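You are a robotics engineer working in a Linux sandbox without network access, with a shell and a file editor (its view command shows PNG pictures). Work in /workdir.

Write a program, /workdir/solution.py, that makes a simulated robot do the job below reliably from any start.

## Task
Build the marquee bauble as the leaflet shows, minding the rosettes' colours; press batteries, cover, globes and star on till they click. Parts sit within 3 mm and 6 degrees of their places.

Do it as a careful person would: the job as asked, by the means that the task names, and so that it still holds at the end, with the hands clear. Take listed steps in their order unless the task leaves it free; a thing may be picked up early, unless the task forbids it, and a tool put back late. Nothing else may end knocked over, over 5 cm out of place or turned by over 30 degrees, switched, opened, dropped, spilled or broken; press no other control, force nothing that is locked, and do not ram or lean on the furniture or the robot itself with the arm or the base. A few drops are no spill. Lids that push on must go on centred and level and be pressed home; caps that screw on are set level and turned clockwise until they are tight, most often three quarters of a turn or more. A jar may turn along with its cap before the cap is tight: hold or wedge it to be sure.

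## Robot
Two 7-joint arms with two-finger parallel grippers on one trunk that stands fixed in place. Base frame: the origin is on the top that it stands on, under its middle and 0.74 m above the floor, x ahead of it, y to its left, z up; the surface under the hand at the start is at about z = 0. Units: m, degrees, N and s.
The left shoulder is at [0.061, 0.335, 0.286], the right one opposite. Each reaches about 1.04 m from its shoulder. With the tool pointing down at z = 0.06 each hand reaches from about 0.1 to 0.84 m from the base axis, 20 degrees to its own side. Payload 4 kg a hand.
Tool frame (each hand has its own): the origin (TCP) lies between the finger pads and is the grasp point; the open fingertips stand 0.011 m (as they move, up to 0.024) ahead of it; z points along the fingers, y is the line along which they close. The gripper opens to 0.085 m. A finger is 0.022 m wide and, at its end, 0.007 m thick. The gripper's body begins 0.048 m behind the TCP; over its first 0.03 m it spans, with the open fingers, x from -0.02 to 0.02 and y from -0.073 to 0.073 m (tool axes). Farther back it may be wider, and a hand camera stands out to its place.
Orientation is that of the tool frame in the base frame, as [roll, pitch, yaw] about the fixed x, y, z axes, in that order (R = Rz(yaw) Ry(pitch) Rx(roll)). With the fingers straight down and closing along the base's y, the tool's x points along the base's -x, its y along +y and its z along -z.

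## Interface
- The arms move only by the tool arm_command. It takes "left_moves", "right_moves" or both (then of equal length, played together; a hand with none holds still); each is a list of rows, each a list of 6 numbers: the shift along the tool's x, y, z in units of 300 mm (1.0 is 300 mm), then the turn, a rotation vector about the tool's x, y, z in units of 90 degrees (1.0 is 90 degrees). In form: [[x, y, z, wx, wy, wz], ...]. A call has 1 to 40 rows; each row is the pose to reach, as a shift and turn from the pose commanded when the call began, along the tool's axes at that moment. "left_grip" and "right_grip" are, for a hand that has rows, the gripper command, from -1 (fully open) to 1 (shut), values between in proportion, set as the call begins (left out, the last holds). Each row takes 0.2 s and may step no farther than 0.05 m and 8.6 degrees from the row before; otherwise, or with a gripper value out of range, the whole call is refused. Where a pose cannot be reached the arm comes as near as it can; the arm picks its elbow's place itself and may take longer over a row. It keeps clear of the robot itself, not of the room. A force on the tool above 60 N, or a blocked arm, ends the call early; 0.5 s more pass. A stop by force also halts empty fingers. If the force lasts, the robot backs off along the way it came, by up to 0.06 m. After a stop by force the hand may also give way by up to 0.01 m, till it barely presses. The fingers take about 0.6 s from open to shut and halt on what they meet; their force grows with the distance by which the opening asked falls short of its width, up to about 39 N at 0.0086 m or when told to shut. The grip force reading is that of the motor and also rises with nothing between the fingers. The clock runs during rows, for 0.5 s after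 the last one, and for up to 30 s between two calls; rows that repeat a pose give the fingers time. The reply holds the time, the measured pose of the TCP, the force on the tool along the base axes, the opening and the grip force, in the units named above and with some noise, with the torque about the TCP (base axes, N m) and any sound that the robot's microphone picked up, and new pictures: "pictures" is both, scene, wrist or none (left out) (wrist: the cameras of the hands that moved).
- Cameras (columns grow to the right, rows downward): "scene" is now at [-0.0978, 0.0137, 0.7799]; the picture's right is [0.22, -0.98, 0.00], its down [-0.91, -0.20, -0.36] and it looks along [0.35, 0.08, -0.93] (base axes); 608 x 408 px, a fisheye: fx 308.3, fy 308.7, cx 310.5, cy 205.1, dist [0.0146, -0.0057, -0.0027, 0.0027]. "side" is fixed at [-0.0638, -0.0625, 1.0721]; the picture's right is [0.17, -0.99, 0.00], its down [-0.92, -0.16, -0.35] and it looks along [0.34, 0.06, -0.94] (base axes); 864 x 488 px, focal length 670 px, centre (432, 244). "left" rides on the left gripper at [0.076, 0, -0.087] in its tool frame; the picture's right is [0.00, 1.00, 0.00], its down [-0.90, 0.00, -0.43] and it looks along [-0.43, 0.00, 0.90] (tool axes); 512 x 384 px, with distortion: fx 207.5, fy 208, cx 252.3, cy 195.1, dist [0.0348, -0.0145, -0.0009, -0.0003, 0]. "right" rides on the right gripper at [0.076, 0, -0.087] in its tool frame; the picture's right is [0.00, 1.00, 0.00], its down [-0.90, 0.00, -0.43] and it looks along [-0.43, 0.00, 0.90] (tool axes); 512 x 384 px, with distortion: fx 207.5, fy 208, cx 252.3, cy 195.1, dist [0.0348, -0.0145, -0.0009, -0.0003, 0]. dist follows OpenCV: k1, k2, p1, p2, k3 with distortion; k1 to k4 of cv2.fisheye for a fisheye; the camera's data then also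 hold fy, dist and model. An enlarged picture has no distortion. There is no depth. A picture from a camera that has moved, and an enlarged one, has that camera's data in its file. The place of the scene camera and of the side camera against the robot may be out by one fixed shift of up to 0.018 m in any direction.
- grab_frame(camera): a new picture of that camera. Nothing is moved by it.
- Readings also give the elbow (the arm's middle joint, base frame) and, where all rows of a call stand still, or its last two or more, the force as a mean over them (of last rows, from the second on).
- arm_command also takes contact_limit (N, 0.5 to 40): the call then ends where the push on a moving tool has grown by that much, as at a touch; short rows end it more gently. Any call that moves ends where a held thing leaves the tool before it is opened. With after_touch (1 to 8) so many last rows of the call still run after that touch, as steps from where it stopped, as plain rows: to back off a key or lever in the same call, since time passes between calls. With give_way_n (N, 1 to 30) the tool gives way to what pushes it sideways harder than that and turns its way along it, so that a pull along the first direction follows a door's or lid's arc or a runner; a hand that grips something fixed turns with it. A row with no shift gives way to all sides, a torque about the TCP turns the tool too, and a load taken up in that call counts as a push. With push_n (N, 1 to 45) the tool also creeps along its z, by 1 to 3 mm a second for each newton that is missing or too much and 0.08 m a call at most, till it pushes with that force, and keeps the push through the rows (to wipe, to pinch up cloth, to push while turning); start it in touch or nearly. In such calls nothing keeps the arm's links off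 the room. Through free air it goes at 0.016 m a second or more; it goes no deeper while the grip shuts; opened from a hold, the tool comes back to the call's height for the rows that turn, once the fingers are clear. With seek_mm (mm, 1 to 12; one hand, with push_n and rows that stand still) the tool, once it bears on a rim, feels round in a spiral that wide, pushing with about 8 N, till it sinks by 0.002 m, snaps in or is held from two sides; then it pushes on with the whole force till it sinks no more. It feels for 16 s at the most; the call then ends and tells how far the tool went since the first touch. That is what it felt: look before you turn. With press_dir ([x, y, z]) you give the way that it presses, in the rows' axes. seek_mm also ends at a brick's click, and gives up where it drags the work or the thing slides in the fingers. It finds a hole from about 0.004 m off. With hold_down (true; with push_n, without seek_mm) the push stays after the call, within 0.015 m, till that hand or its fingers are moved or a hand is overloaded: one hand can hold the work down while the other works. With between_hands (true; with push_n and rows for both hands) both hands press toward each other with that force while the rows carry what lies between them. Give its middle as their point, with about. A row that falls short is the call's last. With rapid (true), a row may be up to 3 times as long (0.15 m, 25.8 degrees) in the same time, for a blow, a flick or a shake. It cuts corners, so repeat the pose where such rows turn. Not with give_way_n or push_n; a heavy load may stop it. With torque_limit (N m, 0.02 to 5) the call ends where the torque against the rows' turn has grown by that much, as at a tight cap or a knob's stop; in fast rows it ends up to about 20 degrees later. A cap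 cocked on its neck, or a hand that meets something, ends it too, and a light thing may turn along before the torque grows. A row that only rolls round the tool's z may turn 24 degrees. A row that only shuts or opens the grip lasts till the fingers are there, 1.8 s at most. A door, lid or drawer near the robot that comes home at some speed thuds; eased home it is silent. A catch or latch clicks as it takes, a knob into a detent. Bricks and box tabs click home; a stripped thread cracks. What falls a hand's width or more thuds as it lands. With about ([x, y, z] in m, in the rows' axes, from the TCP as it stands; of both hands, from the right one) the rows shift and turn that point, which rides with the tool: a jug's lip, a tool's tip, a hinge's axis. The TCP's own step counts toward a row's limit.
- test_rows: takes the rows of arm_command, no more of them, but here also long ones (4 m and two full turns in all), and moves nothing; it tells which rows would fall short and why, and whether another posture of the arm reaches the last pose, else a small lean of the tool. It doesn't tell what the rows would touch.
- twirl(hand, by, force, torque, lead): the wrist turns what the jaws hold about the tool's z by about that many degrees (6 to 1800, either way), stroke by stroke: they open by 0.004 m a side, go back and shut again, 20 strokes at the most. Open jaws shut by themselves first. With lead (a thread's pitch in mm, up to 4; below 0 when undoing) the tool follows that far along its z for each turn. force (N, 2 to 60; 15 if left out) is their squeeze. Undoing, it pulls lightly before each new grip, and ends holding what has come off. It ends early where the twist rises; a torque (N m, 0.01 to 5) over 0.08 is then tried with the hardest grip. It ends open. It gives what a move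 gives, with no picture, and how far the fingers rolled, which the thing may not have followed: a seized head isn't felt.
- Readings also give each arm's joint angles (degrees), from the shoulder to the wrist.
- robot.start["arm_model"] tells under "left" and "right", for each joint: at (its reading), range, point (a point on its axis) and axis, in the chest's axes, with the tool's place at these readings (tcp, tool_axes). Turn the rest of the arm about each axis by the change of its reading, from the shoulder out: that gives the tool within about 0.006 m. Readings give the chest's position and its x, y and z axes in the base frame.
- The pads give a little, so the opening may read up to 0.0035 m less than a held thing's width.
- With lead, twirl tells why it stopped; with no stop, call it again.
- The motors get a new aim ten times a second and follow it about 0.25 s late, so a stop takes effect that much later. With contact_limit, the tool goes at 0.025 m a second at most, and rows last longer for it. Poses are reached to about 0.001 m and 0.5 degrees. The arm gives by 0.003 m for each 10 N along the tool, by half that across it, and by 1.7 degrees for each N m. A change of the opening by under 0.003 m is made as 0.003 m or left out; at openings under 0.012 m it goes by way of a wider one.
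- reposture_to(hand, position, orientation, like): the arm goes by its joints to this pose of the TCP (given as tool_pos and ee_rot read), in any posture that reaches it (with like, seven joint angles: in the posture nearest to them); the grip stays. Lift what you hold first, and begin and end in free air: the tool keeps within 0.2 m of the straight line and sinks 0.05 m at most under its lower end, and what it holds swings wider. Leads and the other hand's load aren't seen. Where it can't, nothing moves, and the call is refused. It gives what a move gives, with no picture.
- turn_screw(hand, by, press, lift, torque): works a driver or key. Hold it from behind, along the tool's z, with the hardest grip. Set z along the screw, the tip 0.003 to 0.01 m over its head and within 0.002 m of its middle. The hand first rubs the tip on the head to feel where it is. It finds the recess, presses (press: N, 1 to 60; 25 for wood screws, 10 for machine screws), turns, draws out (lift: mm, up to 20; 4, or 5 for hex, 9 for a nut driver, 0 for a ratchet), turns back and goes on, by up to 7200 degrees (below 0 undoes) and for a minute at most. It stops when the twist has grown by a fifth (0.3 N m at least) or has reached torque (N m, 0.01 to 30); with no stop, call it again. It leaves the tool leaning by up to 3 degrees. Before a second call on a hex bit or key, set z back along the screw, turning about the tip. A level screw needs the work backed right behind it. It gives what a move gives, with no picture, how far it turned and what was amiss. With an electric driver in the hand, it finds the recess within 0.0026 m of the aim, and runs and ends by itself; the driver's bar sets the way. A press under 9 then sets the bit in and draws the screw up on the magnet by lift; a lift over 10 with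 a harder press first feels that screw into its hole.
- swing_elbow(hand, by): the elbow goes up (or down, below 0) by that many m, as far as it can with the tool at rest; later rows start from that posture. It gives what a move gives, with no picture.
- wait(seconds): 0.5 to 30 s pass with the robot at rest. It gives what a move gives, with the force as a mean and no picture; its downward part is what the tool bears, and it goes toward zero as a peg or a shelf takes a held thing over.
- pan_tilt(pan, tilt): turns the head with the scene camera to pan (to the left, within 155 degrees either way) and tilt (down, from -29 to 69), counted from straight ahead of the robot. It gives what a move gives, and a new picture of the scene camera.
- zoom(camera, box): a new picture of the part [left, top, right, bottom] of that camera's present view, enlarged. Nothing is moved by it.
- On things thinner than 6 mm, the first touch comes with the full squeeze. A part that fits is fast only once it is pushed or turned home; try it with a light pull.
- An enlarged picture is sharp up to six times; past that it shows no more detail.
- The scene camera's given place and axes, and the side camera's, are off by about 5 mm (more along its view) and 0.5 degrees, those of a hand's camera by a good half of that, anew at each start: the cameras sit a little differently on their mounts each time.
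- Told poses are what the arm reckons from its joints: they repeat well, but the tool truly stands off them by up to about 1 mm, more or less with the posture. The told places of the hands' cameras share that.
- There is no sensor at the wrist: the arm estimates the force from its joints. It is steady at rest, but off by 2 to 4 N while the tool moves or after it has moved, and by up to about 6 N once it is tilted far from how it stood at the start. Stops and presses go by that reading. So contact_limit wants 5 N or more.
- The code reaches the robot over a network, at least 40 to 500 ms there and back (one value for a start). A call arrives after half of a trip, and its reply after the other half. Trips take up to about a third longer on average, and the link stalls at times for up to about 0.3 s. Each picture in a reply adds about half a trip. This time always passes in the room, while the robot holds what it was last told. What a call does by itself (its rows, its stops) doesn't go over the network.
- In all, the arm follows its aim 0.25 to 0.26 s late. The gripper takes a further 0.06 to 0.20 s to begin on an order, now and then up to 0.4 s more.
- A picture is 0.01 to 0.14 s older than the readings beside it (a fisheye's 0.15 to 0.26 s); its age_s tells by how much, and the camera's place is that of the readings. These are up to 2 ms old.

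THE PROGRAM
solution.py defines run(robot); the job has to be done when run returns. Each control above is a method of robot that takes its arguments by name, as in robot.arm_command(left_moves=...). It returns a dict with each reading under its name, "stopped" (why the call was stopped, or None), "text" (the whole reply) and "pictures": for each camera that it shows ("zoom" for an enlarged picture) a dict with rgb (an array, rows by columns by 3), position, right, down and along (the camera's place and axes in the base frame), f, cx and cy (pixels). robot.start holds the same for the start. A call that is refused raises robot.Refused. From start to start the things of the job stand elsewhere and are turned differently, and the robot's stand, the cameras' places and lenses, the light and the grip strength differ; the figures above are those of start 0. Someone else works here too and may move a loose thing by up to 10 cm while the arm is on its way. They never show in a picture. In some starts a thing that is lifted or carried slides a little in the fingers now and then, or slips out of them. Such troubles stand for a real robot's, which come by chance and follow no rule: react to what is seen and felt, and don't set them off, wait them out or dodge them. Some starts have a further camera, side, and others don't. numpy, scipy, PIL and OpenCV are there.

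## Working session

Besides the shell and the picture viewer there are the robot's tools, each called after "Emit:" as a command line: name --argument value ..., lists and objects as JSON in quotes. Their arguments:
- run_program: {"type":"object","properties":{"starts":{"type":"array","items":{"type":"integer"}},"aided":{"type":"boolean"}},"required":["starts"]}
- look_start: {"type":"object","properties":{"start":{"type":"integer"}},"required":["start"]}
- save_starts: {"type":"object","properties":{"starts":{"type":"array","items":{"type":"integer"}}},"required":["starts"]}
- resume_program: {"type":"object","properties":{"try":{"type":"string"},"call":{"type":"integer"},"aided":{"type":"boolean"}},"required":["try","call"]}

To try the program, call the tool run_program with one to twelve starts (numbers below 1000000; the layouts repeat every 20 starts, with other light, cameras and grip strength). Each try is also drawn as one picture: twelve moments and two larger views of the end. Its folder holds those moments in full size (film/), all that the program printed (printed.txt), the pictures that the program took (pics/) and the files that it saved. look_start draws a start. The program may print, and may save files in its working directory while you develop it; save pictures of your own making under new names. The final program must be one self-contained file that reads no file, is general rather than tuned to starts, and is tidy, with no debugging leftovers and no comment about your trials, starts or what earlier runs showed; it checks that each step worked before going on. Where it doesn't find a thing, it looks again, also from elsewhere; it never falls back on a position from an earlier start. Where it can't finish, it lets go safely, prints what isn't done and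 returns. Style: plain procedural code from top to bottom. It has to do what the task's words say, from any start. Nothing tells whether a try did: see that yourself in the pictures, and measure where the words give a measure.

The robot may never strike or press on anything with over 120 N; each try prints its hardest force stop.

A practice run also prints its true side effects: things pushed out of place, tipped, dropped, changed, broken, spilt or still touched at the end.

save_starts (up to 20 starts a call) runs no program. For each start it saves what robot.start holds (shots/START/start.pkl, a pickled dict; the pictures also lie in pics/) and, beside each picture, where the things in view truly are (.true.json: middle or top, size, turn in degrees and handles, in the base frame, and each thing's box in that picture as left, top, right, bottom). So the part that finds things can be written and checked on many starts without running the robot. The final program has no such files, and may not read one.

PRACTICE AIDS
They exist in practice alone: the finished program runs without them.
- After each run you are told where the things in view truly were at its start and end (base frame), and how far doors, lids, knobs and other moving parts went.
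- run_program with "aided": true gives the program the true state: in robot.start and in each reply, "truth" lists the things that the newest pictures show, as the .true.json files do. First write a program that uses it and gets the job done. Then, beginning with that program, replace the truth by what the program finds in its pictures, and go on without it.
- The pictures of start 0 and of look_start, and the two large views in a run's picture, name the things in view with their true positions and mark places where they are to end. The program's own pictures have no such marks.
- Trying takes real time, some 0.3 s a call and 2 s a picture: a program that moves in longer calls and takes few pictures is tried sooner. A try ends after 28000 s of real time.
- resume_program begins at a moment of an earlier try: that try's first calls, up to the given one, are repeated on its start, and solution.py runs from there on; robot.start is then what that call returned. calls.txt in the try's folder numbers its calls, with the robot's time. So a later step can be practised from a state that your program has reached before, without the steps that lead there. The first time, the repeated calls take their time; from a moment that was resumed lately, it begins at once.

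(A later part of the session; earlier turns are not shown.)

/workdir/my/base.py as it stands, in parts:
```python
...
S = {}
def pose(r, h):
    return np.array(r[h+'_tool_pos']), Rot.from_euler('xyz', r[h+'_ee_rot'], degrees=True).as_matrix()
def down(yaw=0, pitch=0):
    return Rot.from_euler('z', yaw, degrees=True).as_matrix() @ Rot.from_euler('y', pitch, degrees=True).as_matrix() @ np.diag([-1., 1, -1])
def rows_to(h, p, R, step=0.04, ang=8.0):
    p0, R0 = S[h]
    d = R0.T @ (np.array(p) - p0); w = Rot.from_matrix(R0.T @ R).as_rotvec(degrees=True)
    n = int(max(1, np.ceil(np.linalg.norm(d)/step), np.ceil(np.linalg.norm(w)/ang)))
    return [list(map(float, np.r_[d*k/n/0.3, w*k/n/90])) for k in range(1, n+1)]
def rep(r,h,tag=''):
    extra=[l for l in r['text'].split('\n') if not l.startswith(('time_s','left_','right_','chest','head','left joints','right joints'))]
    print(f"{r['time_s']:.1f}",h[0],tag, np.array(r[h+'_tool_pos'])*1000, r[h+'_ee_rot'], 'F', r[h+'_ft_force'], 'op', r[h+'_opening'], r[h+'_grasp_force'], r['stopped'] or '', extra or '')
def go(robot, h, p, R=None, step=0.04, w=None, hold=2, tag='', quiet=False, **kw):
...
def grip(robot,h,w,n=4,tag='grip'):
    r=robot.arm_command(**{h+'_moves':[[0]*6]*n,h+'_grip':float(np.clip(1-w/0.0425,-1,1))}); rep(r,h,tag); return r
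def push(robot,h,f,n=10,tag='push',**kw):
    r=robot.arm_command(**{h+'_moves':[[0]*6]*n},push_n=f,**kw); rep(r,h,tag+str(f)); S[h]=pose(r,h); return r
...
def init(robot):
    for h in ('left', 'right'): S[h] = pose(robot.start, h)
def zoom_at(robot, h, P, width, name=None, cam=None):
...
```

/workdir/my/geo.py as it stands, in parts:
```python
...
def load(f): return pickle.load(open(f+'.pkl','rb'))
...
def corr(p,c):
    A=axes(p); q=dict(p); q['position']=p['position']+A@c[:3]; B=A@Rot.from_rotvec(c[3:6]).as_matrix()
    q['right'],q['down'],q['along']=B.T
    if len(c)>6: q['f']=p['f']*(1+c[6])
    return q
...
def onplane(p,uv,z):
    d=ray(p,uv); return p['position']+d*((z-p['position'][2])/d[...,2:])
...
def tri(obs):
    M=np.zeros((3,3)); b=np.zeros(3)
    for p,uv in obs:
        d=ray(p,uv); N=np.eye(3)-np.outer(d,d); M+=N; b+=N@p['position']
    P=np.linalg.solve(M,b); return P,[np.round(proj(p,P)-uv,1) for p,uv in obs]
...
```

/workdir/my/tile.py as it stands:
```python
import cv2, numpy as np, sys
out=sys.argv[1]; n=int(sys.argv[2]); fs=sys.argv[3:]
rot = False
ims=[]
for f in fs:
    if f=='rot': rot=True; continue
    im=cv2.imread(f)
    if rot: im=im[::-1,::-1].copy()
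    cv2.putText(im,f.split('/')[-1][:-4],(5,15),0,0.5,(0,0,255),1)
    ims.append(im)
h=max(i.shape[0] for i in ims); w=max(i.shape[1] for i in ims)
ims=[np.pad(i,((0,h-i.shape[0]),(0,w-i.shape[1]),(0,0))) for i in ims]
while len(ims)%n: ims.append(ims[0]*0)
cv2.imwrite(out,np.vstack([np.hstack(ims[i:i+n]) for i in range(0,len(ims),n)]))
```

View /workdir/my/t1.png

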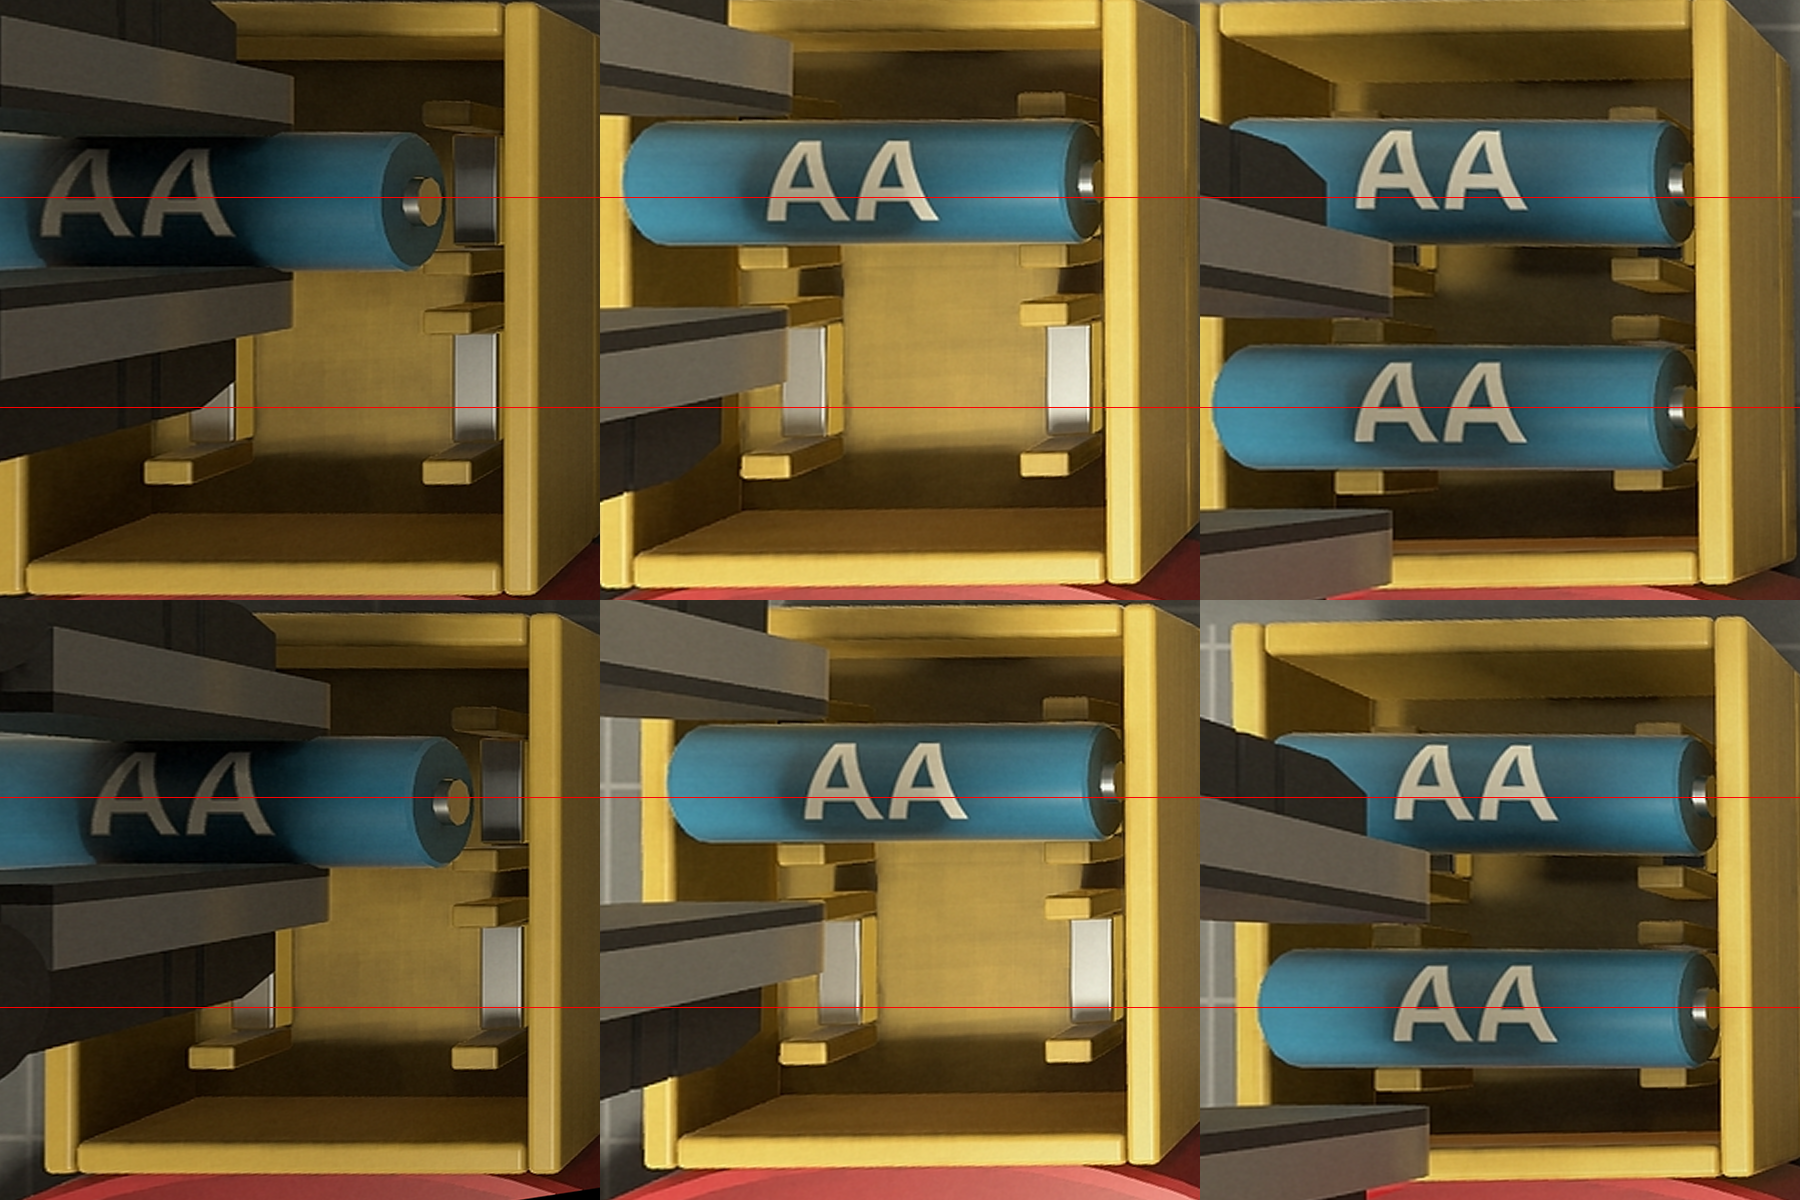

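```bash
cd /workdir; sed -i "s/print(f\"{r\['time_s'\]:.1f}\",h\[0\],tag, np.array(r\[h+'_tool_pos'\])\*1000, r\[h+'_ee_rot'\], 'F', r\[h+'_ft_force'\], 'op', r\[h+'_opening'\], r\[h+'_grasp_force'\], r\['stopped'\] or '', extra or '')/print(f\"{r['time_s']:.1f}\",h[0],tag, np.array(r[h+'_tool_pos'])*1000, r[h+'_ee_rot'], 'F', r[h+'_ft_force'], 'op', r[h+'_opening'], r[h+'_grasp_force'], 'STOP' if r['stopped'] else '', [e[:160] for e in extra if 'as much as was asked' not in e] or '')/" my/base.py; cat my/base.py > solution.py; cat >> solution.py <<'E'
def run(robot):
    init(robot); h='left'
    R=down(90)
    for i,x2 in enumerate((0.4915,0.466)):
        go(robot,h,[x2,-0.0138,0.10],R,w=0.004,quiet=True)
        go(robot,h,[x2,-0.0138,0.068],R,quiet=True)
        go(robot,h,[x2,-0.0138,0.045],R,step=0.004,contact_limit=6,tag='touch')
        for f in (20,35,45):
            r=push(robot,h,f,n=15)
            if 'click' in r['text']: break
        print(r['text'])
        zoom_at(robot,h,[x2,-0.0142,0.03],150,f'b{i}_in')
        go(robot,h,[x2,-0.0142,0.10],R)
    zoom_at(robot,h,[x2,-0.0142,0.03],150,f'b_after')
E
```

```text
(no output)
```

Emit:
resume_program --try "005_start0" --call 40

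```text
start 0: the program ran to its end; ended at 105 s after 17 calls; force stops 0; side effects: none; picture: runs/006_start0/film.png
truly, at the start (base frame, m): plaid insert middle [0.44, 0.363, 0.019], turned -140.0 degrees; paper rosette middle [0.477, -0.19, 0.016], turned -90.0 degrees; paper rosette middle [0.402, -0.265, 0.016], turned -90.0 degrees; paper rosette middle [0.477, -0.34, 0.016], turned -90.0 degrees; paper rosette middle [0.402, -0.34, 0.016], turned -90.0 degrees; paper rosette middle [0.477, -0.265, 0.016], turned -90.0 degrees; paper rosette middle [0.402, -0.19, 0.016], turned -90.0 degrees; light globe middle [0.368, -0.142, 0.019], turned 1.0 degrees; light globe middle [0.435, -0.438, 0.013], turned -112.0 degrees; light globe middle [0.252, -0.144, 0.019], turned -176.0 degrees; light globe middle [0.311, -0.408, 0.019], turned 171.0 degrees; light globe middle [0.302, -0.343, 0.019], turned -144.0 degrees; light globe middle [0.316, -0.195, 0.019], turned -78.0 degrees; glitter star middle [0.136, 0.206, 0.007], turned -148.0 degrees; battery middle [0.273, 0.32, 0.013], turned -90.0 degrees; battery middle [0.273, 0.23, 0.013], turned -90.0 degrees
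truly, at the end (base frame, m): plaid insert middle [0.441, 0.363, 0.019], turned -139.0 degrees; paper rosette middle [0.478, -0.191, 0.016], turned -90.0 degrees; paper rosette middle [0.403, -0.266, 0.016], turned -90.0 degrees; paper rosette middle [0.478, -0.341, 0.016], turned -90.0 degrees; paper rosette middle [0.403, -0.341, 0.016], turned -90.0 degrees; paper rosette middle [0.478, -0.266, 0.016], turned -90.0 degrees; paper rosette middle [0.403, -0.191, 0.016], turned -90.0 degrees; light globe middle [0.369, -0.147, 0.018], turned -61.0 degrees; light globe middle [0.435, -0.438, 0.013], turned -112.0 degrees; light globe middle [0.254, -0.15, 0.018], turned -114.0 degrees; light globe middle [0.308, -0.425, 0.013], turned -111.0 degrees; light globe middle [0.306, -0.347, 0.018], turned -82.0 degrees; light globe middle [0.313, -0.197, 0.018], turned -140.0 degrees; glitter star middle [0.136, 0.206, 0.007], turned -148.0 degrees; battery middle [0.467, -0.014, 0.023], turned -90.0 degrees; battery middle [0.492, -0.014, 0.023], turned -89.0 degrees
 push45 [495.  -16.2  52.9] [-179.5, -0.2, -89.8] F [-7.2, 7.6, 44.4] op 0.0 29.2  
time_s: 85.1
left_tool_pos: [0.495, -0.0162, 0.0529]
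left_ee_rot: [-179.5, -0.2, -89.8]
left_ft_force: [-7.2, 7.6, 44.4]
left_mean force: [-8.38, 8.48, 44.35]
left_ft_torque: [0.13, 0.43, -0.01]
left_opening: 0.0
left_grasp_force: 29.2
left_joint angles: [26.5, 50.7, -21.8, 81.5, 21.7, 51.5, 35.3]
left_elbow: [0.3532, 0.1909, 0.5541]
right_tool_pos: [0.4723, -0.268, 0.2946]
right_ee_rot: [-180.0, 0.1, 180.0]
right_ft_force: [-1.0, -0.3, -0.7]
right_mean force: [-1.12, -0.19, -0.7]
right_ft_torque: [0.0, -0.26, 0.08]
right_opening: 0.0852
right_grasp_force: 0.1
right_joint angles: [-37.6, 37.1, -80.6, 88.7, 36.7, 85.4, 135.9]
right_elbow: [0.2509, -0.4899, 0.6251]
left joints allow a turn about the tool's z of: [170.0, -270.0]
chest position: [-0.0002, 0.0, 0.286]
chest axes: [[1.0, 0.0, 0.0007], [0.0, 1.0, 0.0], [-0.0007, 0.0, 1.0]]
head pan, tilt: [12.4, 68.8]
86.7 l  [488.1 -12.2  73.1] [179.5, 0.4, -89.8] F [-0.3, 0.6, -0.5] op 0.0039 0.0 STOP ['stopped in row 4 (left hand): the held thing left the tool; the commanded pose is now the measured one']
91.1 l touch [465.8 -14.6  58.5] [-179.9, 0.0, -90.3] F [0.4, -0.1, -0.8] op 0.0 8.8 STOP 
94.8 l push20 [467.4 -15.5  53. ] [-179.7, -0.3, -90.0] F [-3.8, 2.5, 19.1] op 0.0033 1.2  ['heard: snap']
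98.5 l push35 [467.7 -15.9  52.7] [-179.6, -0.3, -90.0] F [-7.8, 6.2, 35.0] op 0.0036 2.1  
102.3 l push45 [468.1 -16.3  52.6] [-179.6, -0.2, -90.0] F [-10.1, 8.5, 44.2] op 0.0039 2.7  
time_s: 102.3
left_tool_pos: [0.4681, -0.0163, 0.0526]
left_ee_rot: [-179.6, -0.2, -90.0]
left_ft_force: [-10.1, 8.5, 44.2]
left_mean force: [-10.22, 8.64, 44.34]
left_ft_torque: [0.31, 0.3, 0.0]
left_opening: 0.0039
left_grasp_force: 2.7
left_joint angles: [27.7, 48.7, -21.7, 86.3, 21.7, 48.8, 33.0]
left_elbow: [0.341, 0.1892, 0.5649]
right_tool_pos: [0.4723, -0.268, 0.2945]
right_ee_rot: [-180.0, 0.1, 180.0]
right_ft_force: [-1.0, -0.2, -0.8]
right_mean force: [-1.06, -0.18, -0.73]
right_ft_torque: [-0.01, -0.26, 0.09]
right_opening: 0.0852
right_grasp_force: 0.0
right_joint angles: [-37.6, 37.1, -80.6, 88.7, 36.7, 85.4, 135.9]
right_elbow: [0.2509, -0.4899, 0.6251]
left joints allow a turn about the tool's z of: [170.0, -270.0]
chest position: [-0.0002, 0.0, 0.286]
chest axes: [[1.0, 0.0, 0.0007], [0.0, 1.0, 0.0], [-0.0007, 0.0, 1.0]]
head pan, tilt: [12.4, 68.8]
104.2 l  [464.4 -11.7  74.4] [179.8, 0.1, -90.1] F [0.6, -1.4, -0.5] op 0.0033 0.1
```

```bash
cd /workdir; grep -v '^[a-z]' runs/006_start0/printed.txt | cut -c1-200 | head -8; cd runs/006_start0; python3 ../../my/tile.py ../../my/t1.png 3 b0_in.png b1_in.png b_after.png
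```

```text
73.9 l touch [491.6 -14.6  58.3] [-179.9, -0.2, -90.1] F [0.4, 0.4, 0.1] op 0.0039 0.0 STOP 
77.6 l push20 [493.2 -15.4  53.1] [-179.9, -0.1, -89.7] F [-3.5, 3.5, 19.8] op 0.0 28.9  ['heard: snap']
81.3 l push35 [493.9 -15.5  52.9] [-179.7, -0.2, -89.7] F [-5.8, 6.1, 34.9] op 0.0 28.9  
85.1 l push45 [495.  -16.2  52.9] [-179.5, -0.2, -89.8] F [-7.2, 7.6, 44.4] op 0.0 29.2  
86.7 l  [488.1 -12.2  73.1] [179.5, 0.4, -89.8] F [-0.3, 0.6, -0.5] op 0.0039 0.0 STOP ['stopped in row 4 (left hand): the held thing left the tool; the commanded pose is now the measured one']
91.1 l touch [465.8 -14.6  58.5] [-179.9, 0.0, -90.3] F [0.4, -0.1, -0.8] op 0.0 8.8 STOP 
94.8 l push20 [467.4 -15.5  53. ] [-179.7, -0.3, -90.0] F [-3.8, 2.5, 19.1] op 0.0033 1.2  ['heard: snap']
98.5 l push35 [467.7 -15.9  52.7] [-179.6, -0.3, -90.0] F [-7.8, 6.2, 35.0] op 0.0036 2.1  
```

View /workdir/my/t1.png

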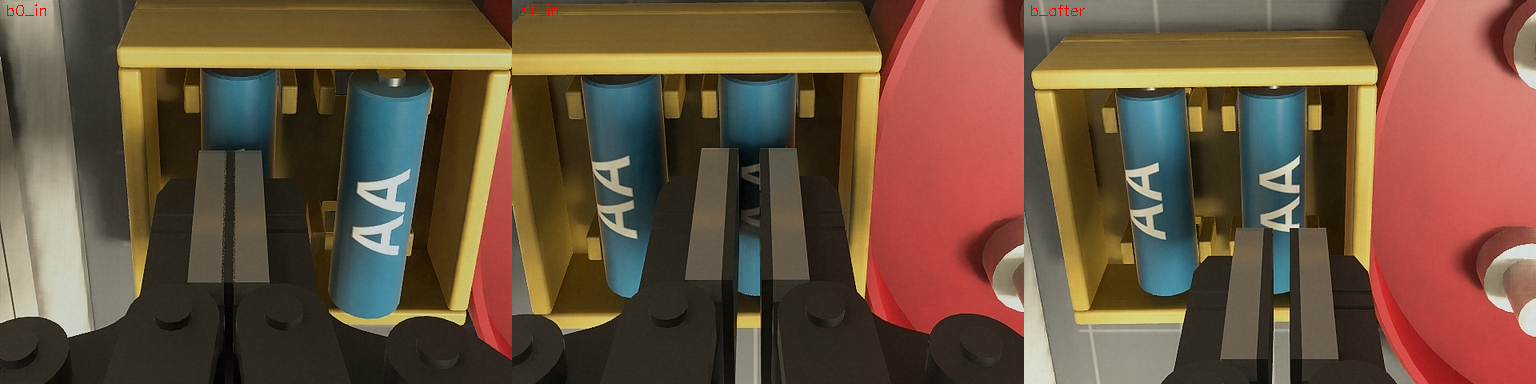

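```bash
cd /workdir; cat > my/m3.py <<'E'
import sys; sys.path.insert(0,'my')
from geo import *
np.set_printoptions(suppress=True,precision=1)
cl=np.load('my/cal0_left.npy')[:7]
L=lambda n: corr(load('runs/005_start0/'+n),cl)
def T(name,*obs):
    P,e=tri(list(zip(obs[::2],obs[1::2]))); print(name,P*1000,e); return P
a,b=L('cov0'),L('cov1')
A=lambda u,v:(u-1024,v-384); B=lambda u,v:(u-1536,v-384)
T('--',a,A(1167,458),b,B(1944,465));T('-+',a,A(1402,459),b,B(1913,678));T('+-',a,A(1179,700),b,B(1600,465));T('++',a,A(1386,702),b,B(1640,677))
T('h--',a,A(1256,533),b,B(1866,589));T('h++',a,A(1310,675),b,B(1682,638));T('h+-',a,A(1257,675),b,B(1679,589))
T('foot',a,A(1257,517),b,B(1861,564))
E
python3 my/m3.py; tail -3 runs/006_start0/calls.txt
```

```text
-- [439.  105.3  16.7] [array([0.2, 0.3]), array([ 0.4, -0.3])]
-+ [438.8 159.8  17.5] [array([0.3, 0.6]), array([ 0.6, -0.4])]
+- [504.7 105.1  16.3] [array([0.4, 1. ]), array([ 1.2, -0.9])]
++ [505.  160.4  16.1] [array([0.3, 0.6]), array([ 0.6, -0.5])]
h-- [453.3 126.1  27.5] [array([-0.1, -0.2]), array([-0.3,  0.2])]
h++ [491.6 139.5  26. ] [array([0.7, 1.8]), array([ 1.7, -1.3])]
h+- [491.  126.2  26.8] [array([0.4, 0.8]), array([ 0.9, -0.7])]
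foot [453.2 126.4  18. ] [array([1.2, 2.1]), array([ 2.3, -1.6])]
55 102.5 s zoom
56 104.2 s arm_command
57 104.3 s zoom
```

```bash
cd /workdir; cat my/base.py > solution.py; cat >> solution.py <<'E'
def press(robot,h,xy,ztop,R,name,fs=(12,22,35,45)):
    go(robot,h,[*xy,ztop+0.024+0.008],R,w=0,quiet=True)
    go(robot,h,[*xy,ztop+0.024-0.012],R,step=0.004,contact_limit=6,tag='touch')
    for f in fs:
        r=push(robot,h,f,n=5)
        if 'heard' in r['text']: break
    go(robot,h,[*xy,ztop+0.06],R)
    zoom_at(robot,h,[*xy,ztop],150,name)
def run(robot):
    init(robot); h='left'
    R=down(0); c=np.array([0.4720,0.1327,0.043])
    go(robot,h,c+[0,0,0.03],R,w=0.035,quiet=True)
    go(robot,h,c,R,contact_limit=8)
    grip(robot,h,0,n=1)
    go(robot,h,c+[0,0,0.04],R,quiet=True)
    t=[0.4778,-0.0142]
    go(robot,h,[*t,0.075],R)
    zoom_at(robot,h,[*t,0.04],170,'c_over')
    go(robot,h,[*t,0.045],R,step=0.004,contact_limit=6,tag='touch')
    for f in (12,22):
        r=push(robot,h,f,n=5)
        if 'heard' in r['text']: break
    ok='heard' in r['text']
    grip(robot,h,0.03,n=1)
    go(robot,h,[*t,0.09],R)
    zoom_at(robot,h,[*t,0.04],170,'c_rel')
    if not ok: press(robot,h,t,0.048,R,'c_after')
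    # insert
    n=np.array([-0.004,0.083,1]); n/=np.linalg.norm(n)
    Rt=Rot.align_vectors([n],[[0,0,1]])[0].as_matrix()
    R=Rt@down(20); c=np.array([0.4389,0.3618,0.0115])+n*(0.024+0.004)
    go(robot,h,[0.46,0.1,0.12],down(0),quiet=True,hold=0)
    go(robot,h,c+n*0.03,R,w=0.04,quiet=True)
    go(robot,h,c,R,contact_limit=8)
    grip(robot,h,0,n=1)
    go(robot,h,c+[0,0,0.05],R)
    R=down(20+49.3); t=[0.353,-0.0142]
    go(robot,h,[*t,0.085],R)
    zoom_at(robot,h,[*t,0.06],400,'i_over')
    go(robot,h,[*t,0.04],R,step=0.004,contact_limit=6,tag='touch')
    grip(robot,h,0.04,n=1)
    go(robot,h,[*t,0.13],R,w=0.085)
    zoom_at(robot,h,[*t,0.02],230,'i_after')
    go(robot,h,[0.38,0.3,0.2],R,quiet=True,hold=0)
    h='right'; R=down(-90); c=np.array([0.4022,-0.1897,0.022+0.0115])
    go(robot,h,c+[0,0,0.02],R,w=0.056,quiet=True)
    go(robot,h,c,R,contact_limit=8)
    grip(robot,h,0.038,n=1)
    go(robot,h,c+[0,0,0.04],R)
    R=down(-60); t=[0.353+0.0508,-0.0142+0.0293]
    go(robot,h,[*t,0.068],R)
    zoom_at(robot,h,[*t,0.04],150,'r_over')
    go(robot,h,[*t,0.035],R,step=0.004,contact_limit=6,tag='touch')
    grip(robot,h,0.05,n=1)
    go(robot,h,[*t,0.1],R)
    zoom_at(robot,h,[*t,0.02],150,'r_after')
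E
```

```text
(no output)
```

Emit:
run_program --starts '[0]'

```text
start 0: the program ran to its end; ended at 56 s after 34 calls; force stops 0; side effects: none; picture: runs/007_start0/film.png
truly, at the start (base frame, m): plaid insert middle [0.44, 0.363, 0.019], turned -140.0 degrees; paper rosette middle [0.477, -0.19, 0.016], turned -90.0 degrees; paper rosette middle [0.402, -0.265, 0.016], turned -90.0 degrees; paper rosette middle [0.477, -0.34, 0.016], turned -90.0 degrees; paper rosette middle [0.402, -0.34, 0.016], turned -90.0 degrees; paper rosette middle [0.477, -0.265, 0.016], turned -90.0 degrees; paper rosette middle [0.402, -0.19, 0.016], turned -90.0 degrees; light globe middle [0.368, -0.142, 0.019], turned 1.0 degrees; light globe middle [0.435, -0.438, 0.013], turned -112.0 degrees; light globe middle [0.252, -0.144, 0.019], turned -176.0 degrees; light globe middle [0.311, -0.408, 0.019], turned 171.0 degrees; light globe middle [0.302, -0.343, 0.019], turned -144.0 degrees; light globe middle [0.316, -0.195, 0.019], turned -78.0 degrees; glitter star middle [0.136, 0.206, 0.007], turned -148.0 degrees; battery middle [0.273, 0.32, 0.013], turned -90.0 degrees; battery middle [0.273, 0.23, 0.013], turned -90.0 degrees
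truly, at the end (base frame, m): plaid insert middle [0.355, -0.013, 0.045], turned -90.0 degrees; paper rosette middle [0.477, -0.19, 0.016], turned -90.0 degrees; paper rosette middle [0.402, -0.265, 0.016], turned -90.0 degrees; paper rosette middle [0.477, -0.34, 0.016], turned -90.0 degrees; paper rosette middle [0.402, -0.34, 0.016], turned -90.0 degrees; paper rosette middle [0.477, -0.265, 0.016], turned -90.0 degrees; paper rosette middle [0.405, 0.014, 0.04], turned -60.0 degrees; light globe middle [0.368, -0.147, 0.018], turned -61.0 degrees; light globe middle [0.435, -0.438, 0.013], turned -112.0 degrees; light globe middle [0.252, -0.139, 0.018], turned 123.0 degrees; light globe middle [0.308, -0.425, 0.013], turned -111.0 degrees; light globe middle [0.305, -0.347, 0.018], turned -82.0 degrees; light globe middle [0.312, -0.196, 0.018], turned -140.0 degrees; glitter star middle [0.136, 0.206, 0.007], turned -148.0 degrees; battery middle [0.273, 0.32, 0.013], turned -90.0 degrees; battery middle [0.273, 0.23, 0.013], turned -90.0 degrees
4.4 l  [472.7 132.1  42.7] [-179.9, 0.1, 180.0] F [0.3, 0.3, 0.7] op 0.0357 0.0  
5.8 l grip [472.8 132.1  42.9] [-179.9, 0.1, 180.0] F [0.2, 0.2, 1.0] op 0.0141 38.5  
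9.2 l  [477.4 -13.8  74.1] [179.9, 0.0, -179.9] F [-0.3, 0.4, -1.5] op 0.0141 38.9  
11.3 l touch [477.2 -14.1  61.7] [179.9, 0.0, -179.9] F [0.2, 0.6, 1.4] op 0.0141 39.1 STOP 
13.0 l push12 [477.5 -14.5  61.6] [179.9, 0.0, 180.0] F [-1.7, 1.5, 10.8] op 0.0141 39.1  
14.7 l push22 [480.  -15.5  62. ] [180.0, 0.1, 180.0] F [-3.1, 3.4, 21.6] op 0.0141 39.1  ['heard: snap']
16.3 l grip [480.  -15.2  62. ] [179.9, 0.0, -179.9] F [-0.3, 0.3, 0.3] op 0.03 0.1  
17.6 l  [475.5 -12.5  76.8] [179.6, -0.4, -180.0] F [1.3, 0.6, -1.5] op 0.03 0.2  
25.7 l  [438.5 365.1  39.8] [-175.4, -1.5, -160.1] F [0.4, -0.2, -0.3] op 0.0399 0.1  
27.2 l grip [438.5 365.   39.5] [-175.4, -1.5, -160.1] F [0.2, 0.0, -0.4] op 0.0177 39.2  
28.7 l  [438.5 364.3  89.9] [-175.4, -1.1, -160.1] F [-0.1, -0.1, -1.7] op 0.0177 38.8  
31.8 l  [353.  -14.7  85. ] [-179.7, -0.2, -110.9] F [0.4, 1.2, -0.6] op 0.0177 39.4  
34.3 l touch [353.6 -13.6  65.4] [-179.9, 0.3, -110.5] F [0.2, -0.1, 1.2] op 0.0177 38.2 STOP 
35.7 l grip [353.6 -14.1  65.2] [179.7, 0.0, -110.5] F [0.7, -0.7, -0.4] op 0.0405 0.0  
37.2 l  [353.4 -14.5 130.3] [179.5, -0.3, -110.5] F [0.3, 0.2, -1.5] op 0.0852 0.1  
46.3 r  [ 402.6 -189.7   33. ] [-179.8, -0.3, 89.7] F [-0.6, -0.8, -0.2] op 0.0561 0.0  
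47.5 r grip [ 402.6 -189.7   33.1] [-179.8, -0.3, 89.7] F [-0.5, -0.6, 0.0] op 0.0399 17.4  
49.0 r  [ 402.1 -189.5   74.4] [179.7, 0.1, 90.2] F [0.2, -1.3, 0.1] op 0.0399 18.2  
51.3 r  [404.   14.8  67.4] [179.7, 0.0, 119.9] F [0.3, -0.5, 0.9] op 0.0399 17.4  
53.1 r touch [404.1  15.7  60.9] [-179.8, -0.2, 119.9] F [-1.1, -1.0, 2.2] op 0.0399 18.0 STOP 
54.2 r grip [404.7  14.8  60.7] [-179.8, -0.1, 119.9] F [-0.1, -1.3, 0.6] op 0.0501 0.0  
55.5 r  [403.4  14.7  99.9] [179.8, 0.0, 120.0] F [-1.5, -0.8, 0.0] op 0.0501 0.0
```

```bash
cd /workdir; cd runs/007_start0; python3 ../../my/tile.py ../../my/t1.png 3 c_over.png c_rel.png i_over.png i_after.png r_over.png r_after.png
```

```text
(no output)
```

View /workdir/my/t1.png

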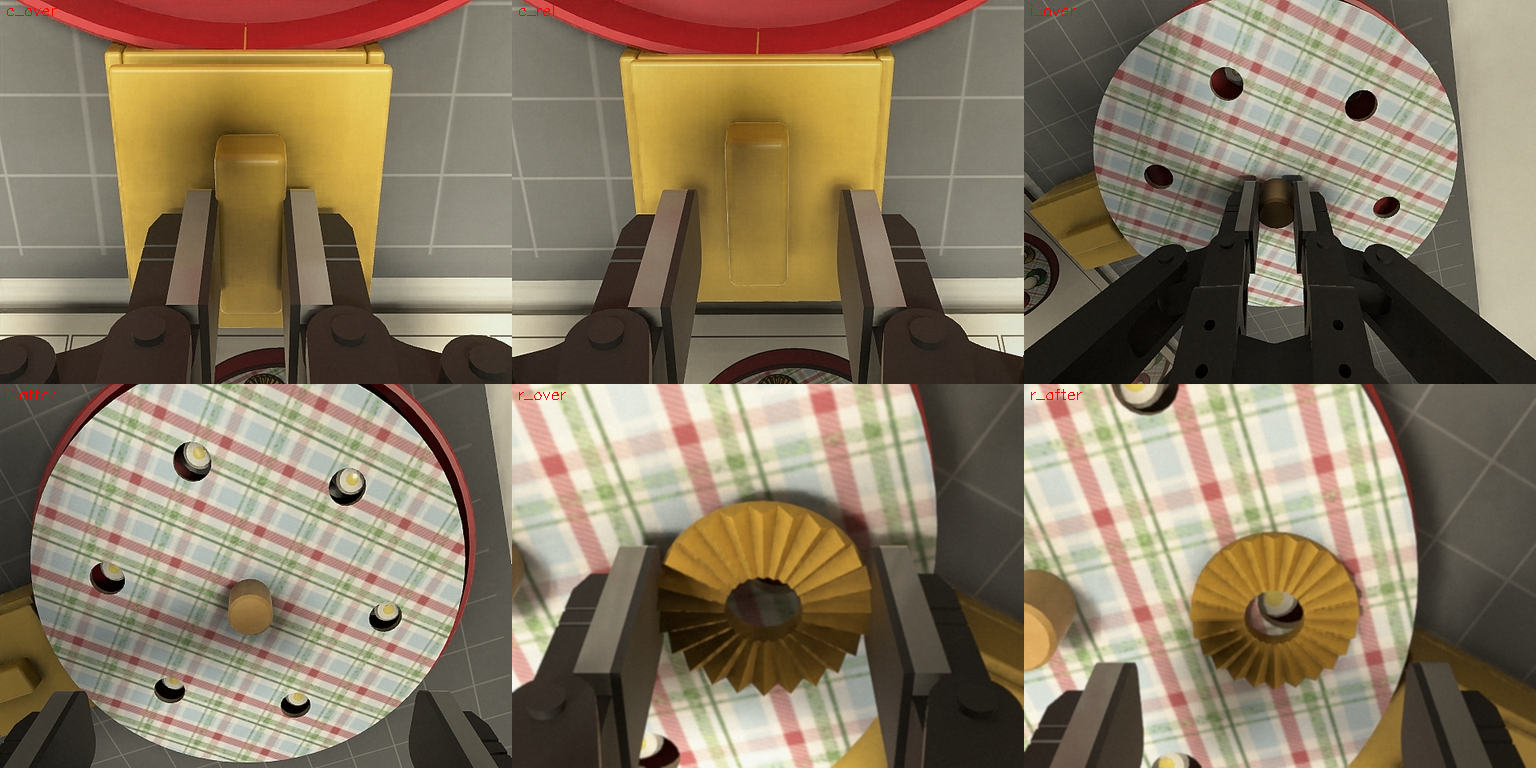

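```bash
cd /workdir; cat > my/m4.py <<'E'
import sys; sys.path.insert(0,'my')
from geo import *
np.set_printoptions(suppress=True,precision=1)
def side(s): return pickle.load(open(f'shots/{s}/start.pkl','rb'))['pictures']['side']
def T(name,*obs):
    P,e=tri(list(zip(obs[::2],obs[1::2]))); print(name,P*1000,e); return P
s0=side(0); bz=load('runs/002_start0/b_z')
print('leaf bottom right',onplane(s0,(577,141),0)*1000,'wall',onplane(s0,(824,88),0)*1000,onplane(s0,(740,80),0)*1000,'mat',onplane(s0,[(685,167),(677,327),(204,247)],0.006)*1000)
print('bz',onplane(bz,[(177,461),(590,488),(100,322),(170,328)],0)*1000)
# top corners from two starts with the same shift
s4=side(4); s13=side(13); s12=side(12)
T('top left',s4,(248,1334-976),s13,(1319-864,5),bz,(180,166))
T('top right',s4,(228,1118-976),s13,(1518-864,133),s12,(447,1))
T('bottom right',s4,(335,1140-976),s13,(1434-864,234),s12,(466,163))
T('bottom left',s13,(1272-864,134),s12,(243,222),bz,(177,461))
for s,pts in ((2,[(130,629-488),(330,960-488)]),(5,[(1050-864,1118-976)]),(9,[(1100-864,540-488),(1600-864,553-488)]),(16,[(70,1200-976),(600,1010-976)]),(7,[(990-864,150),(1400-864,10)])): print(s,onplane(side(s),pts,0)*1000)
E
python3 my/m4.py
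```

```text
leaf bottom right [ 565.1 -219.3    0. ] wall [ 755.1 -662.1    0. ] [ 746.  -507.6    0. ] mat [[ 542.4 -411.8    6. ]
 [ 249.4 -411.2    6. ]
 [ 251.8  383.7    6. ]]
bz [[ 556.3  196.     0. ]
 [ 558.9 -224.2    0. ]
 [ 751.8  323.1    0. ]
 [ 749.1  239.1    0. ]]
top left [697.1 196.1 264.1] [array([ 0.5, -3.7]), array([-0.9, -3.9]), array([-2. ,  3.1])]
top right [ 722.6 -230.   215.6] [array([-2.4,  1.3]), array([-2.6,  5.1]), array([-0.3, -3.2])]
bottom right [ 562.6 -231.8  -55. ] [array([-2.7,  2.4]), array([-4.7,  2.8]), array([ 4.4, -3.4])]
bottom left [518.7 188.2  35.2] [array([-5.3, -5.9]), array([ 9.3, -5. ]), array([-2.3,  8.7])]
2 [[ 746.9 -783.2    0. ]
 [ 752.2   81.2    0. ]]
5 [[760.8 244.7   0. ]]
9 [[ 754.4  383.4    0. ]
 [ 748.9 -672.5    0. ]]
16 [[ 749.6  486.9    0. ]
 [ 779.8 -672.6    0. ]]
7 [[ 761.6  475.8    0. ]
 [ 741.2 -310.6    0. ]]
```

```bash
cd /workdir; cat my/base.py > solution.py; cat >> solution.py <<'E'
def mv(robot,h,p,R=None,step=0.04,n=3,**kw):
    R=S[h][1] if R is None else R
    rows=rows_to(h,p,R,step); S[h]=(np.array(p,float),R)
    out=[]
    r=robot.arm_command(**{h+'_moves':rows},**kw)
    for k in range(n+1):
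        q,Q=pose(r,h); out.append(f"{r['time_s']:.1f} {np.round((q-p)*1000,1)} {np.round(Rot.from_matrix(Q@R.T).magnitude()*57.3,2)}")
        if k<n: r=robot.wait(seconds=0.5)
    print(' | '.join(out))
def run(robot):
    init(robot); h='right'
    mv(robot,h,np.array([0.40,-0.1,0.12]),down(-60))
    mv(robot,h,np.array([0.40,-0.1,0.08]))
    mv(robot,h,np.array([0.401,-0.1,0.08]),n=2)
    mv(robot,h,np.array([0.401,-0.1005,0.08]),n=2)
    mv(robot,h,np.array([0.4005,-0.1005,0.08]),n=2)
    mv(robot,h,np.array([0.4005,-0.1005,0.07]),step=0.004,n=2)
    mv(robot,h,np.array([0.4005,-0.1005,0.06]),step=0.002,n=2)
    mv(robot,h,np.array([0.4005,-0.1005,0.12]),n=2)
    mv(robot,h,np.array([0.4005,-0.1005,0.08]),step=0.01,n=2)
    mv(robot,h,np.array([0.3,-0.3,0.15]),down(-120),n=2)
    R=down(-120); S0=S[h]
    r=robot.arm_command(right_moves=[[0,0,0,0,0,-20*k/90] for k in range(1,7)]); rep(r,h)
    r=robot.arm_command(right_moves=[[0,0,0,0,0,20*k/90] for k in range(1,7)],rapid=True); rep(r,h)
    r=robot.arm_command(right_moves=[[0.1*k,0.2*k,0,0,0,-20*k/90] for k in range(1,5)],rapid=True); rep(r,h)
    r=robot.wait(seconds=0.5); rep(r,h)
    r=robot.wait(seconds=0.5); rep(r,h)
    for k in range(3):
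        r=robot.grab_frame(camera='right'); p=r['pictures']['right']; print(list(r.keys())[:6],p['position'],p['along'])
E
```

```text
(no output)
```

Emit:
run_program --starts '[0,1]'

```text
start 0: the program ran to its end; ended at 52 s after 40 calls; force stops 0; side effects: none; picture: runs/008_start0/film.png
truly, at the start (base frame, m): plaid insert middle [0.44, 0.363, 0.019], turned -140.0 degrees; paper rosette middle [0.477, -0.19, 0.016], turned -90.0 degrees; paper rosette middle [0.402, -0.265, 0.016], turned -90.0 degrees; paper rosette middle [0.477, -0.34, 0.016], turned -90.0 degrees; paper rosette middle [0.402, -0.34, 0.016], turned -90.0 degrees; paper rosette middle [0.477, -0.265, 0.016], turned -90.0 degrees; paper rosette middle [0.402, -0.19, 0.016], turned -90.0 degrees; light globe middle [0.368, -0.142, 0.019], turned 1.0 degrees; light globe middle [0.435, -0.438, 0.013], turned -112.0 degrees; light globe middle [0.252, -0.144, 0.019], turned -176.0 degrees; light globe middle [0.311, -0.408, 0.019], turned 171.0 degrees; light globe middle [0.302, -0.343, 0.019], turned -144.0 degrees; light globe middle [0.316, -0.195, 0.019], turned -78.0 degrees; glitter star middle [0.136, 0.206, 0.007], turned -148.0 degrees; battery middle [0.273, 0.32, 0.013], turned -90.0 degrees; battery middle [0.273, 0.23, 0.013], turned -90.0 degrees
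truly, at the end (base frame, m): plaid insert middle [0.44, 0.363, 0.019], turned -140.0 degrees; paper rosette middle [0.477, -0.19, 0.016], turned -90.0 degrees; paper rosette middle [0.402, -0.265, 0.016], turned -90.0 degrees; paper rosette middle [0.477, -0.34, 0.016], turned -90.0 degrees; paper rosette middle [0.402, -0.34, 0.016], turned -90.0 degrees; paper rosette middle [0.477, -0.265, 0.016], turned -90.0 degrees; paper rosette middle [0.402, -0.19, 0.016], turned -90.0 degrees; light globe middle [0.368, -0.142, 0.019], turned 1.0 degrees; light globe middle [0.435, -0.438, 0.013], turned -112.0 degrees; light globe middle [0.252, -0.144, 0.019], turned -176.0 degrees; light globe middle [0.311, -0.408, 0.019], turned 171.0 degrees; light globe middle [0.302, -0.343, 0.019], turned -144.0 degrees; light globe middle [0.316, -0.195, 0.019], turned -78.0 degrees; glitter star middle [0.136, 0.206, 0.007], turned -148.0 degrees; battery middle [0.273, 0.32, 0.013], turned -90.0 degrees; battery middle [0.273, 0.23, 0.013], turned -90.0 degrees
2.4 [ 0.   0.7 -0.4] 0.2 | 3.6 [0.2 0.4 0. ] 0.1 | 4.8 [ 0.2  0.4 -0.1] 0.1 | 6.0 [ 0.2  0.4 -0.1] 0.1
7.0 [-0.5  0.4  0.1] 0.0 | 8.2 [-0.5  0.1  0.3] 0.14 | 9.4 [-0.5  0.1  0.3] 0.14 | 10.7 [-0.5  0.1  0.3] 0.14
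11.6 [-0.4  0.3  0.3] 0.14 | 12.8 [-0.4  0.3  0.4] 0.1 | 14.0 [-0.4  0.3  0.3] 0.1
14.9 [-0.3 -0.6  0.3] 0.1 | 16.2 [-0.3 -0.6  0.4] 0.1 | 17.5 [-0.3 -0.6  0.4] 0.1
18.4 [ 0.2 -0.6  0.4] 0.1 | 19.6 [ 0.2 -0.6  0.4] 0.1 | 20.9 [ 0.2 -0.6  0.4] 0.1
22.2 [-0.3  0.   0. ] 0.1 | 23.4 [-0.1  0.2  0.2] 0.14 | 24.7 [-0.2  0.2  0.2] 0.14
26.6 [-0.3  0.7  0.1] 0.1 | 27.8 [-0.2  0.6  0.3] 0.1 | 29.0 [-0.2  0.6  0.3] 0.14
30.2 [-0.1 -0.3  0.5] 0.22 | 31.4 [-0.4 -0.5 -0.2] 0.1 | 32.6 [-0.4 -0.5 -0.1] 0.1
34.1 [ 0.1  0.3 -0.4] 0.1 | 35.3 [0.3 0.3 0.1] 0.14 | 36.5 [0.2 0.3 0. ] 0.1
39.1 [ 0.1  0.7 -0.5] 0.28 | 40.3 [ 0.   0.8 -0.6] 0.22 | 41.5 [ 0.   0.8 -0.6] 0.22
43.8 r  [ 300.2 -299.5  149.5] [179.7, 0.1, -179.9] F [1.1, -1.9, -0.3] op 0.0852 0.1  
46.0 r  [ 300.  -299.5  150.4] [179.9, 0.0, 59.5] F [-1.2, -1.7, 1.2] op 0.0852 0.0  
48.6 r  [ 567.4 -315.8  150.8] [-180.0, -0.2, 140.1] F [-0.7, -1.3, 0.6] op 0.0852 0.0  
49.8 r  [ 567.4 -315.7  150.7] [-180.0, -0.3, 140.1] F [-0.8, -1.6, 0.6] op 0.0852 0.0  
51.0 r  [ 567.4 -315.7  150.7] [-180.0, -0.3, 140.1] F [-0.7, -1.6, 0.6] op 0.0852 0.0  
['stopped', 'text', 'taken', 'pictures'] [ 0.5084 -0.2672  0.2369] [ 0.3265 -0.2727 -0.905 ]
['stopped', 'text', 'taken', 'pictures'] [ 0.5084 -0.2672  0.2369] [ 0.3265 -0.2727 -0.905 ]
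['stopped', 'text', 'taken', 'pictures'] [ 0.5084 -0.2671  0.2369] [ 0.3265 -0.2727 -0.905 ]

start 1: the program ran to its end; ended at 59 s after 40 calls; force stops 0; side effects: none; picture: runs/008_start1/film.png
truly, at the start (base frame, m): plaid insert middle [0.473, 0.342, 0.021], turned 92.0 degrees; paper rosette middle [0.477, -0.19, 0.016], turned -90.0 degrees; paper rosette middle [0.402, -0.265, 0.016], turned -90.0 degrees; paper rosette middle [0.477, -0.34, 0.016], turned -90.0 degrees; paper rosette middle [0.402, -0.34, 0.016], turned -90.0 degrees; paper rosette middle [0.477, -0.265, 0.016], turned -90.0 degrees; paper rosette middle [0.402, -0.19, 0.016], turned -90.0 degrees; light globe middle [0.346, -0.279, 0.018], turned -65.0 degrees; light globe middle [0.447, -0.448, 0.013], turned -94.0 degrees; light globe middle [0.31, -0.408, 0.018], turned -166.0 degrees; light globe middle [0.282, -0.187, 0.018], turned -10.0 degrees; light globe middle [0.344, -0.355, 0.018], turned -39.0 degrees; light globe middle [0.25, -0.228, 0.018], turned 99.0 degrees; glitter star middle [0.125, 0.093, 0.007], turned -122.0 degrees; battery middle [0.273, 0.32, 0.013], turned -90.0 degrees; battery middle [0.273, 0.23, 0.013], turned -90.0 degrees
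truly, at the end (base frame, m): plaid insert middle [0.473, 0.342, 0.021], turned 92.0 degrees; paper rosette middle [0.477, -0.19, 0.016], turned -90.0 degrees; paper rosette middle [0.402, -0.265, 0.016], turned -90.0 degrees; paper rosette middle [0.477, -0.34, 0.016], turned -90.0 degrees; paper rosette middle [0.402, -0.34, 0.016], turned -90.0 degrees; paper rosette middle [0.477, -0.265, 0.016], turned -90.0 degrees; paper rosette middle [0.402, -0.19, 0.016], turned -90.0 degrees; light globe middle [0.346, -0.279, 0.018], turned -65.0 degrees; light globe middle [0.447, -0.448, 0.013], turned -94.0 degrees; light globe middle [0.31, -0.408, 0.018], turned -166.0 degrees; light globe middle [0.282, -0.187, 0.018], turned -10.0 degrees; light globe middle [0.344, -0.355, 0.018], turned -39.0 degrees; light globe middle [0.25, -0.228, 0.018], turned 99.0 degrees; glitter star middle [0.125, 0.093, 0.007], turned -122.0 degrees; battery middle [0.273, 0.32, 0.013], turned -90.0 degrees; battery middle [0.273, 0.23, 0.013], turned -90.0 degrees
3.1 [ 0.6 -0.5  0.1] 0.32 | 4.5 [ 0.6 -0.6  0. ] 0.32 | 5.9 [ 0.6 -0.6  0. ] 0.32 | 7.3 [ 0.6 -0.6  0. ] 0.32
8.3 [ 0.3 -1.   0.5] 0.22 | 9.7 [ 0.4 -0.8  1. ] 0.32 | 11.1 [ 0.4 -0.8  1. ] 0.32 | 12.5 [ 0.4 -0.8  1. ] 0.32
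14.4 [ 0.3  0.4 -0.1] 0.33 | 15.8 [ 0.2  0.4 -0.2] 0.32 | 17.2 [ 0.2  0.4 -0.2] 0.32
18.2 [ 0.2 -0.2 -0.2] 0.32 | 19.6 [ 0.2 -0.1 -0.2] 0.32 | 21.0 [ 0.2 -0.2 -0.2] 0.32
22.1 [-0.2 -0.1 -0.1] 0.32 | 23.4 [-0.2 -0.2 -0.1] 0.32 | 24.8 [-0.2 -0.2 -0.1] 0.32
26.3 [-0.1  0.1  0. ] 0.32 | 27.7 [-0.1  0.   0.4] 0.32 | 29.1 [-0.1  0.   0.4] 0.32
31.1 [ 0.1  0.3 -0.5] 0.3 | 32.5 [ 0.2  0.2 -0.2] 0.32 | 33.9 [ 0.2  0.2 -0.2] 0.32
35.2 [-0.1 -0.4 -0.1] 0.24 | 36.6 [ 0.1 -0.1  0.4] 0.22 | 38.0 [ 0.  -0.1  0.4] 0.22
39.6 [-0.1  0.3 -0.1] 0.1 | 41.0 [0.1 0.3 0.3] 0.2 | 42.4 [0.1 0.3 0.3] 0.22
45.1 [-0.1  0.  -0.4] 0.22 | 46.5 [ 0.   0.2 -0.3] 0.14 | 47.8 [ 0.   0.2 -0.3] 0.14
50.1 r  [ 300.8 -299.8  150.3] [179.8, 0.2, -179.8] F [-0.4, 1.8, -0.2] op 0.0851 0.0  
52.3 r  [ 300.6 -299.7  149.9] [179.8, -0.1, 59.7] F [-0.8, 1.5, 1.4] op 0.0851 0.1  
54.7 r  [ 567.9 -315.4  149.5] [-179.9, -0.1, 140.2] F [-0.6, 2.7, -0.1] op 0.0851 0.1  
56.1 r  [ 567.7 -315.8  150. ] [179.9, 0.0, 140.1] F [-0.1, 2.1, 0.5] op 0.0851 0.1  
57.5 r  [ 567.7 -315.8  149.9] [179.9, 0.0, 140.1] F [-0.3, 2.1, 0.4] op 0.0851 0.0  
['stopped', 'text', 'taken', 'pictures'] [ 0.5082 -0.2672  0.2359] [ 0.3321 -0.2739 -0.9026]
['stopped', 'text', 'taken', 'pictures'] [ 0.5082 -0.2672  0.2359] [ 0.3321 -0.2739 -0.9026]
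['stopped', 'text', 'taken', 'pictures'] [ 0.5082 -0.2672  0.2359] [ 0.3321 -0.2739 -0.9026]
```

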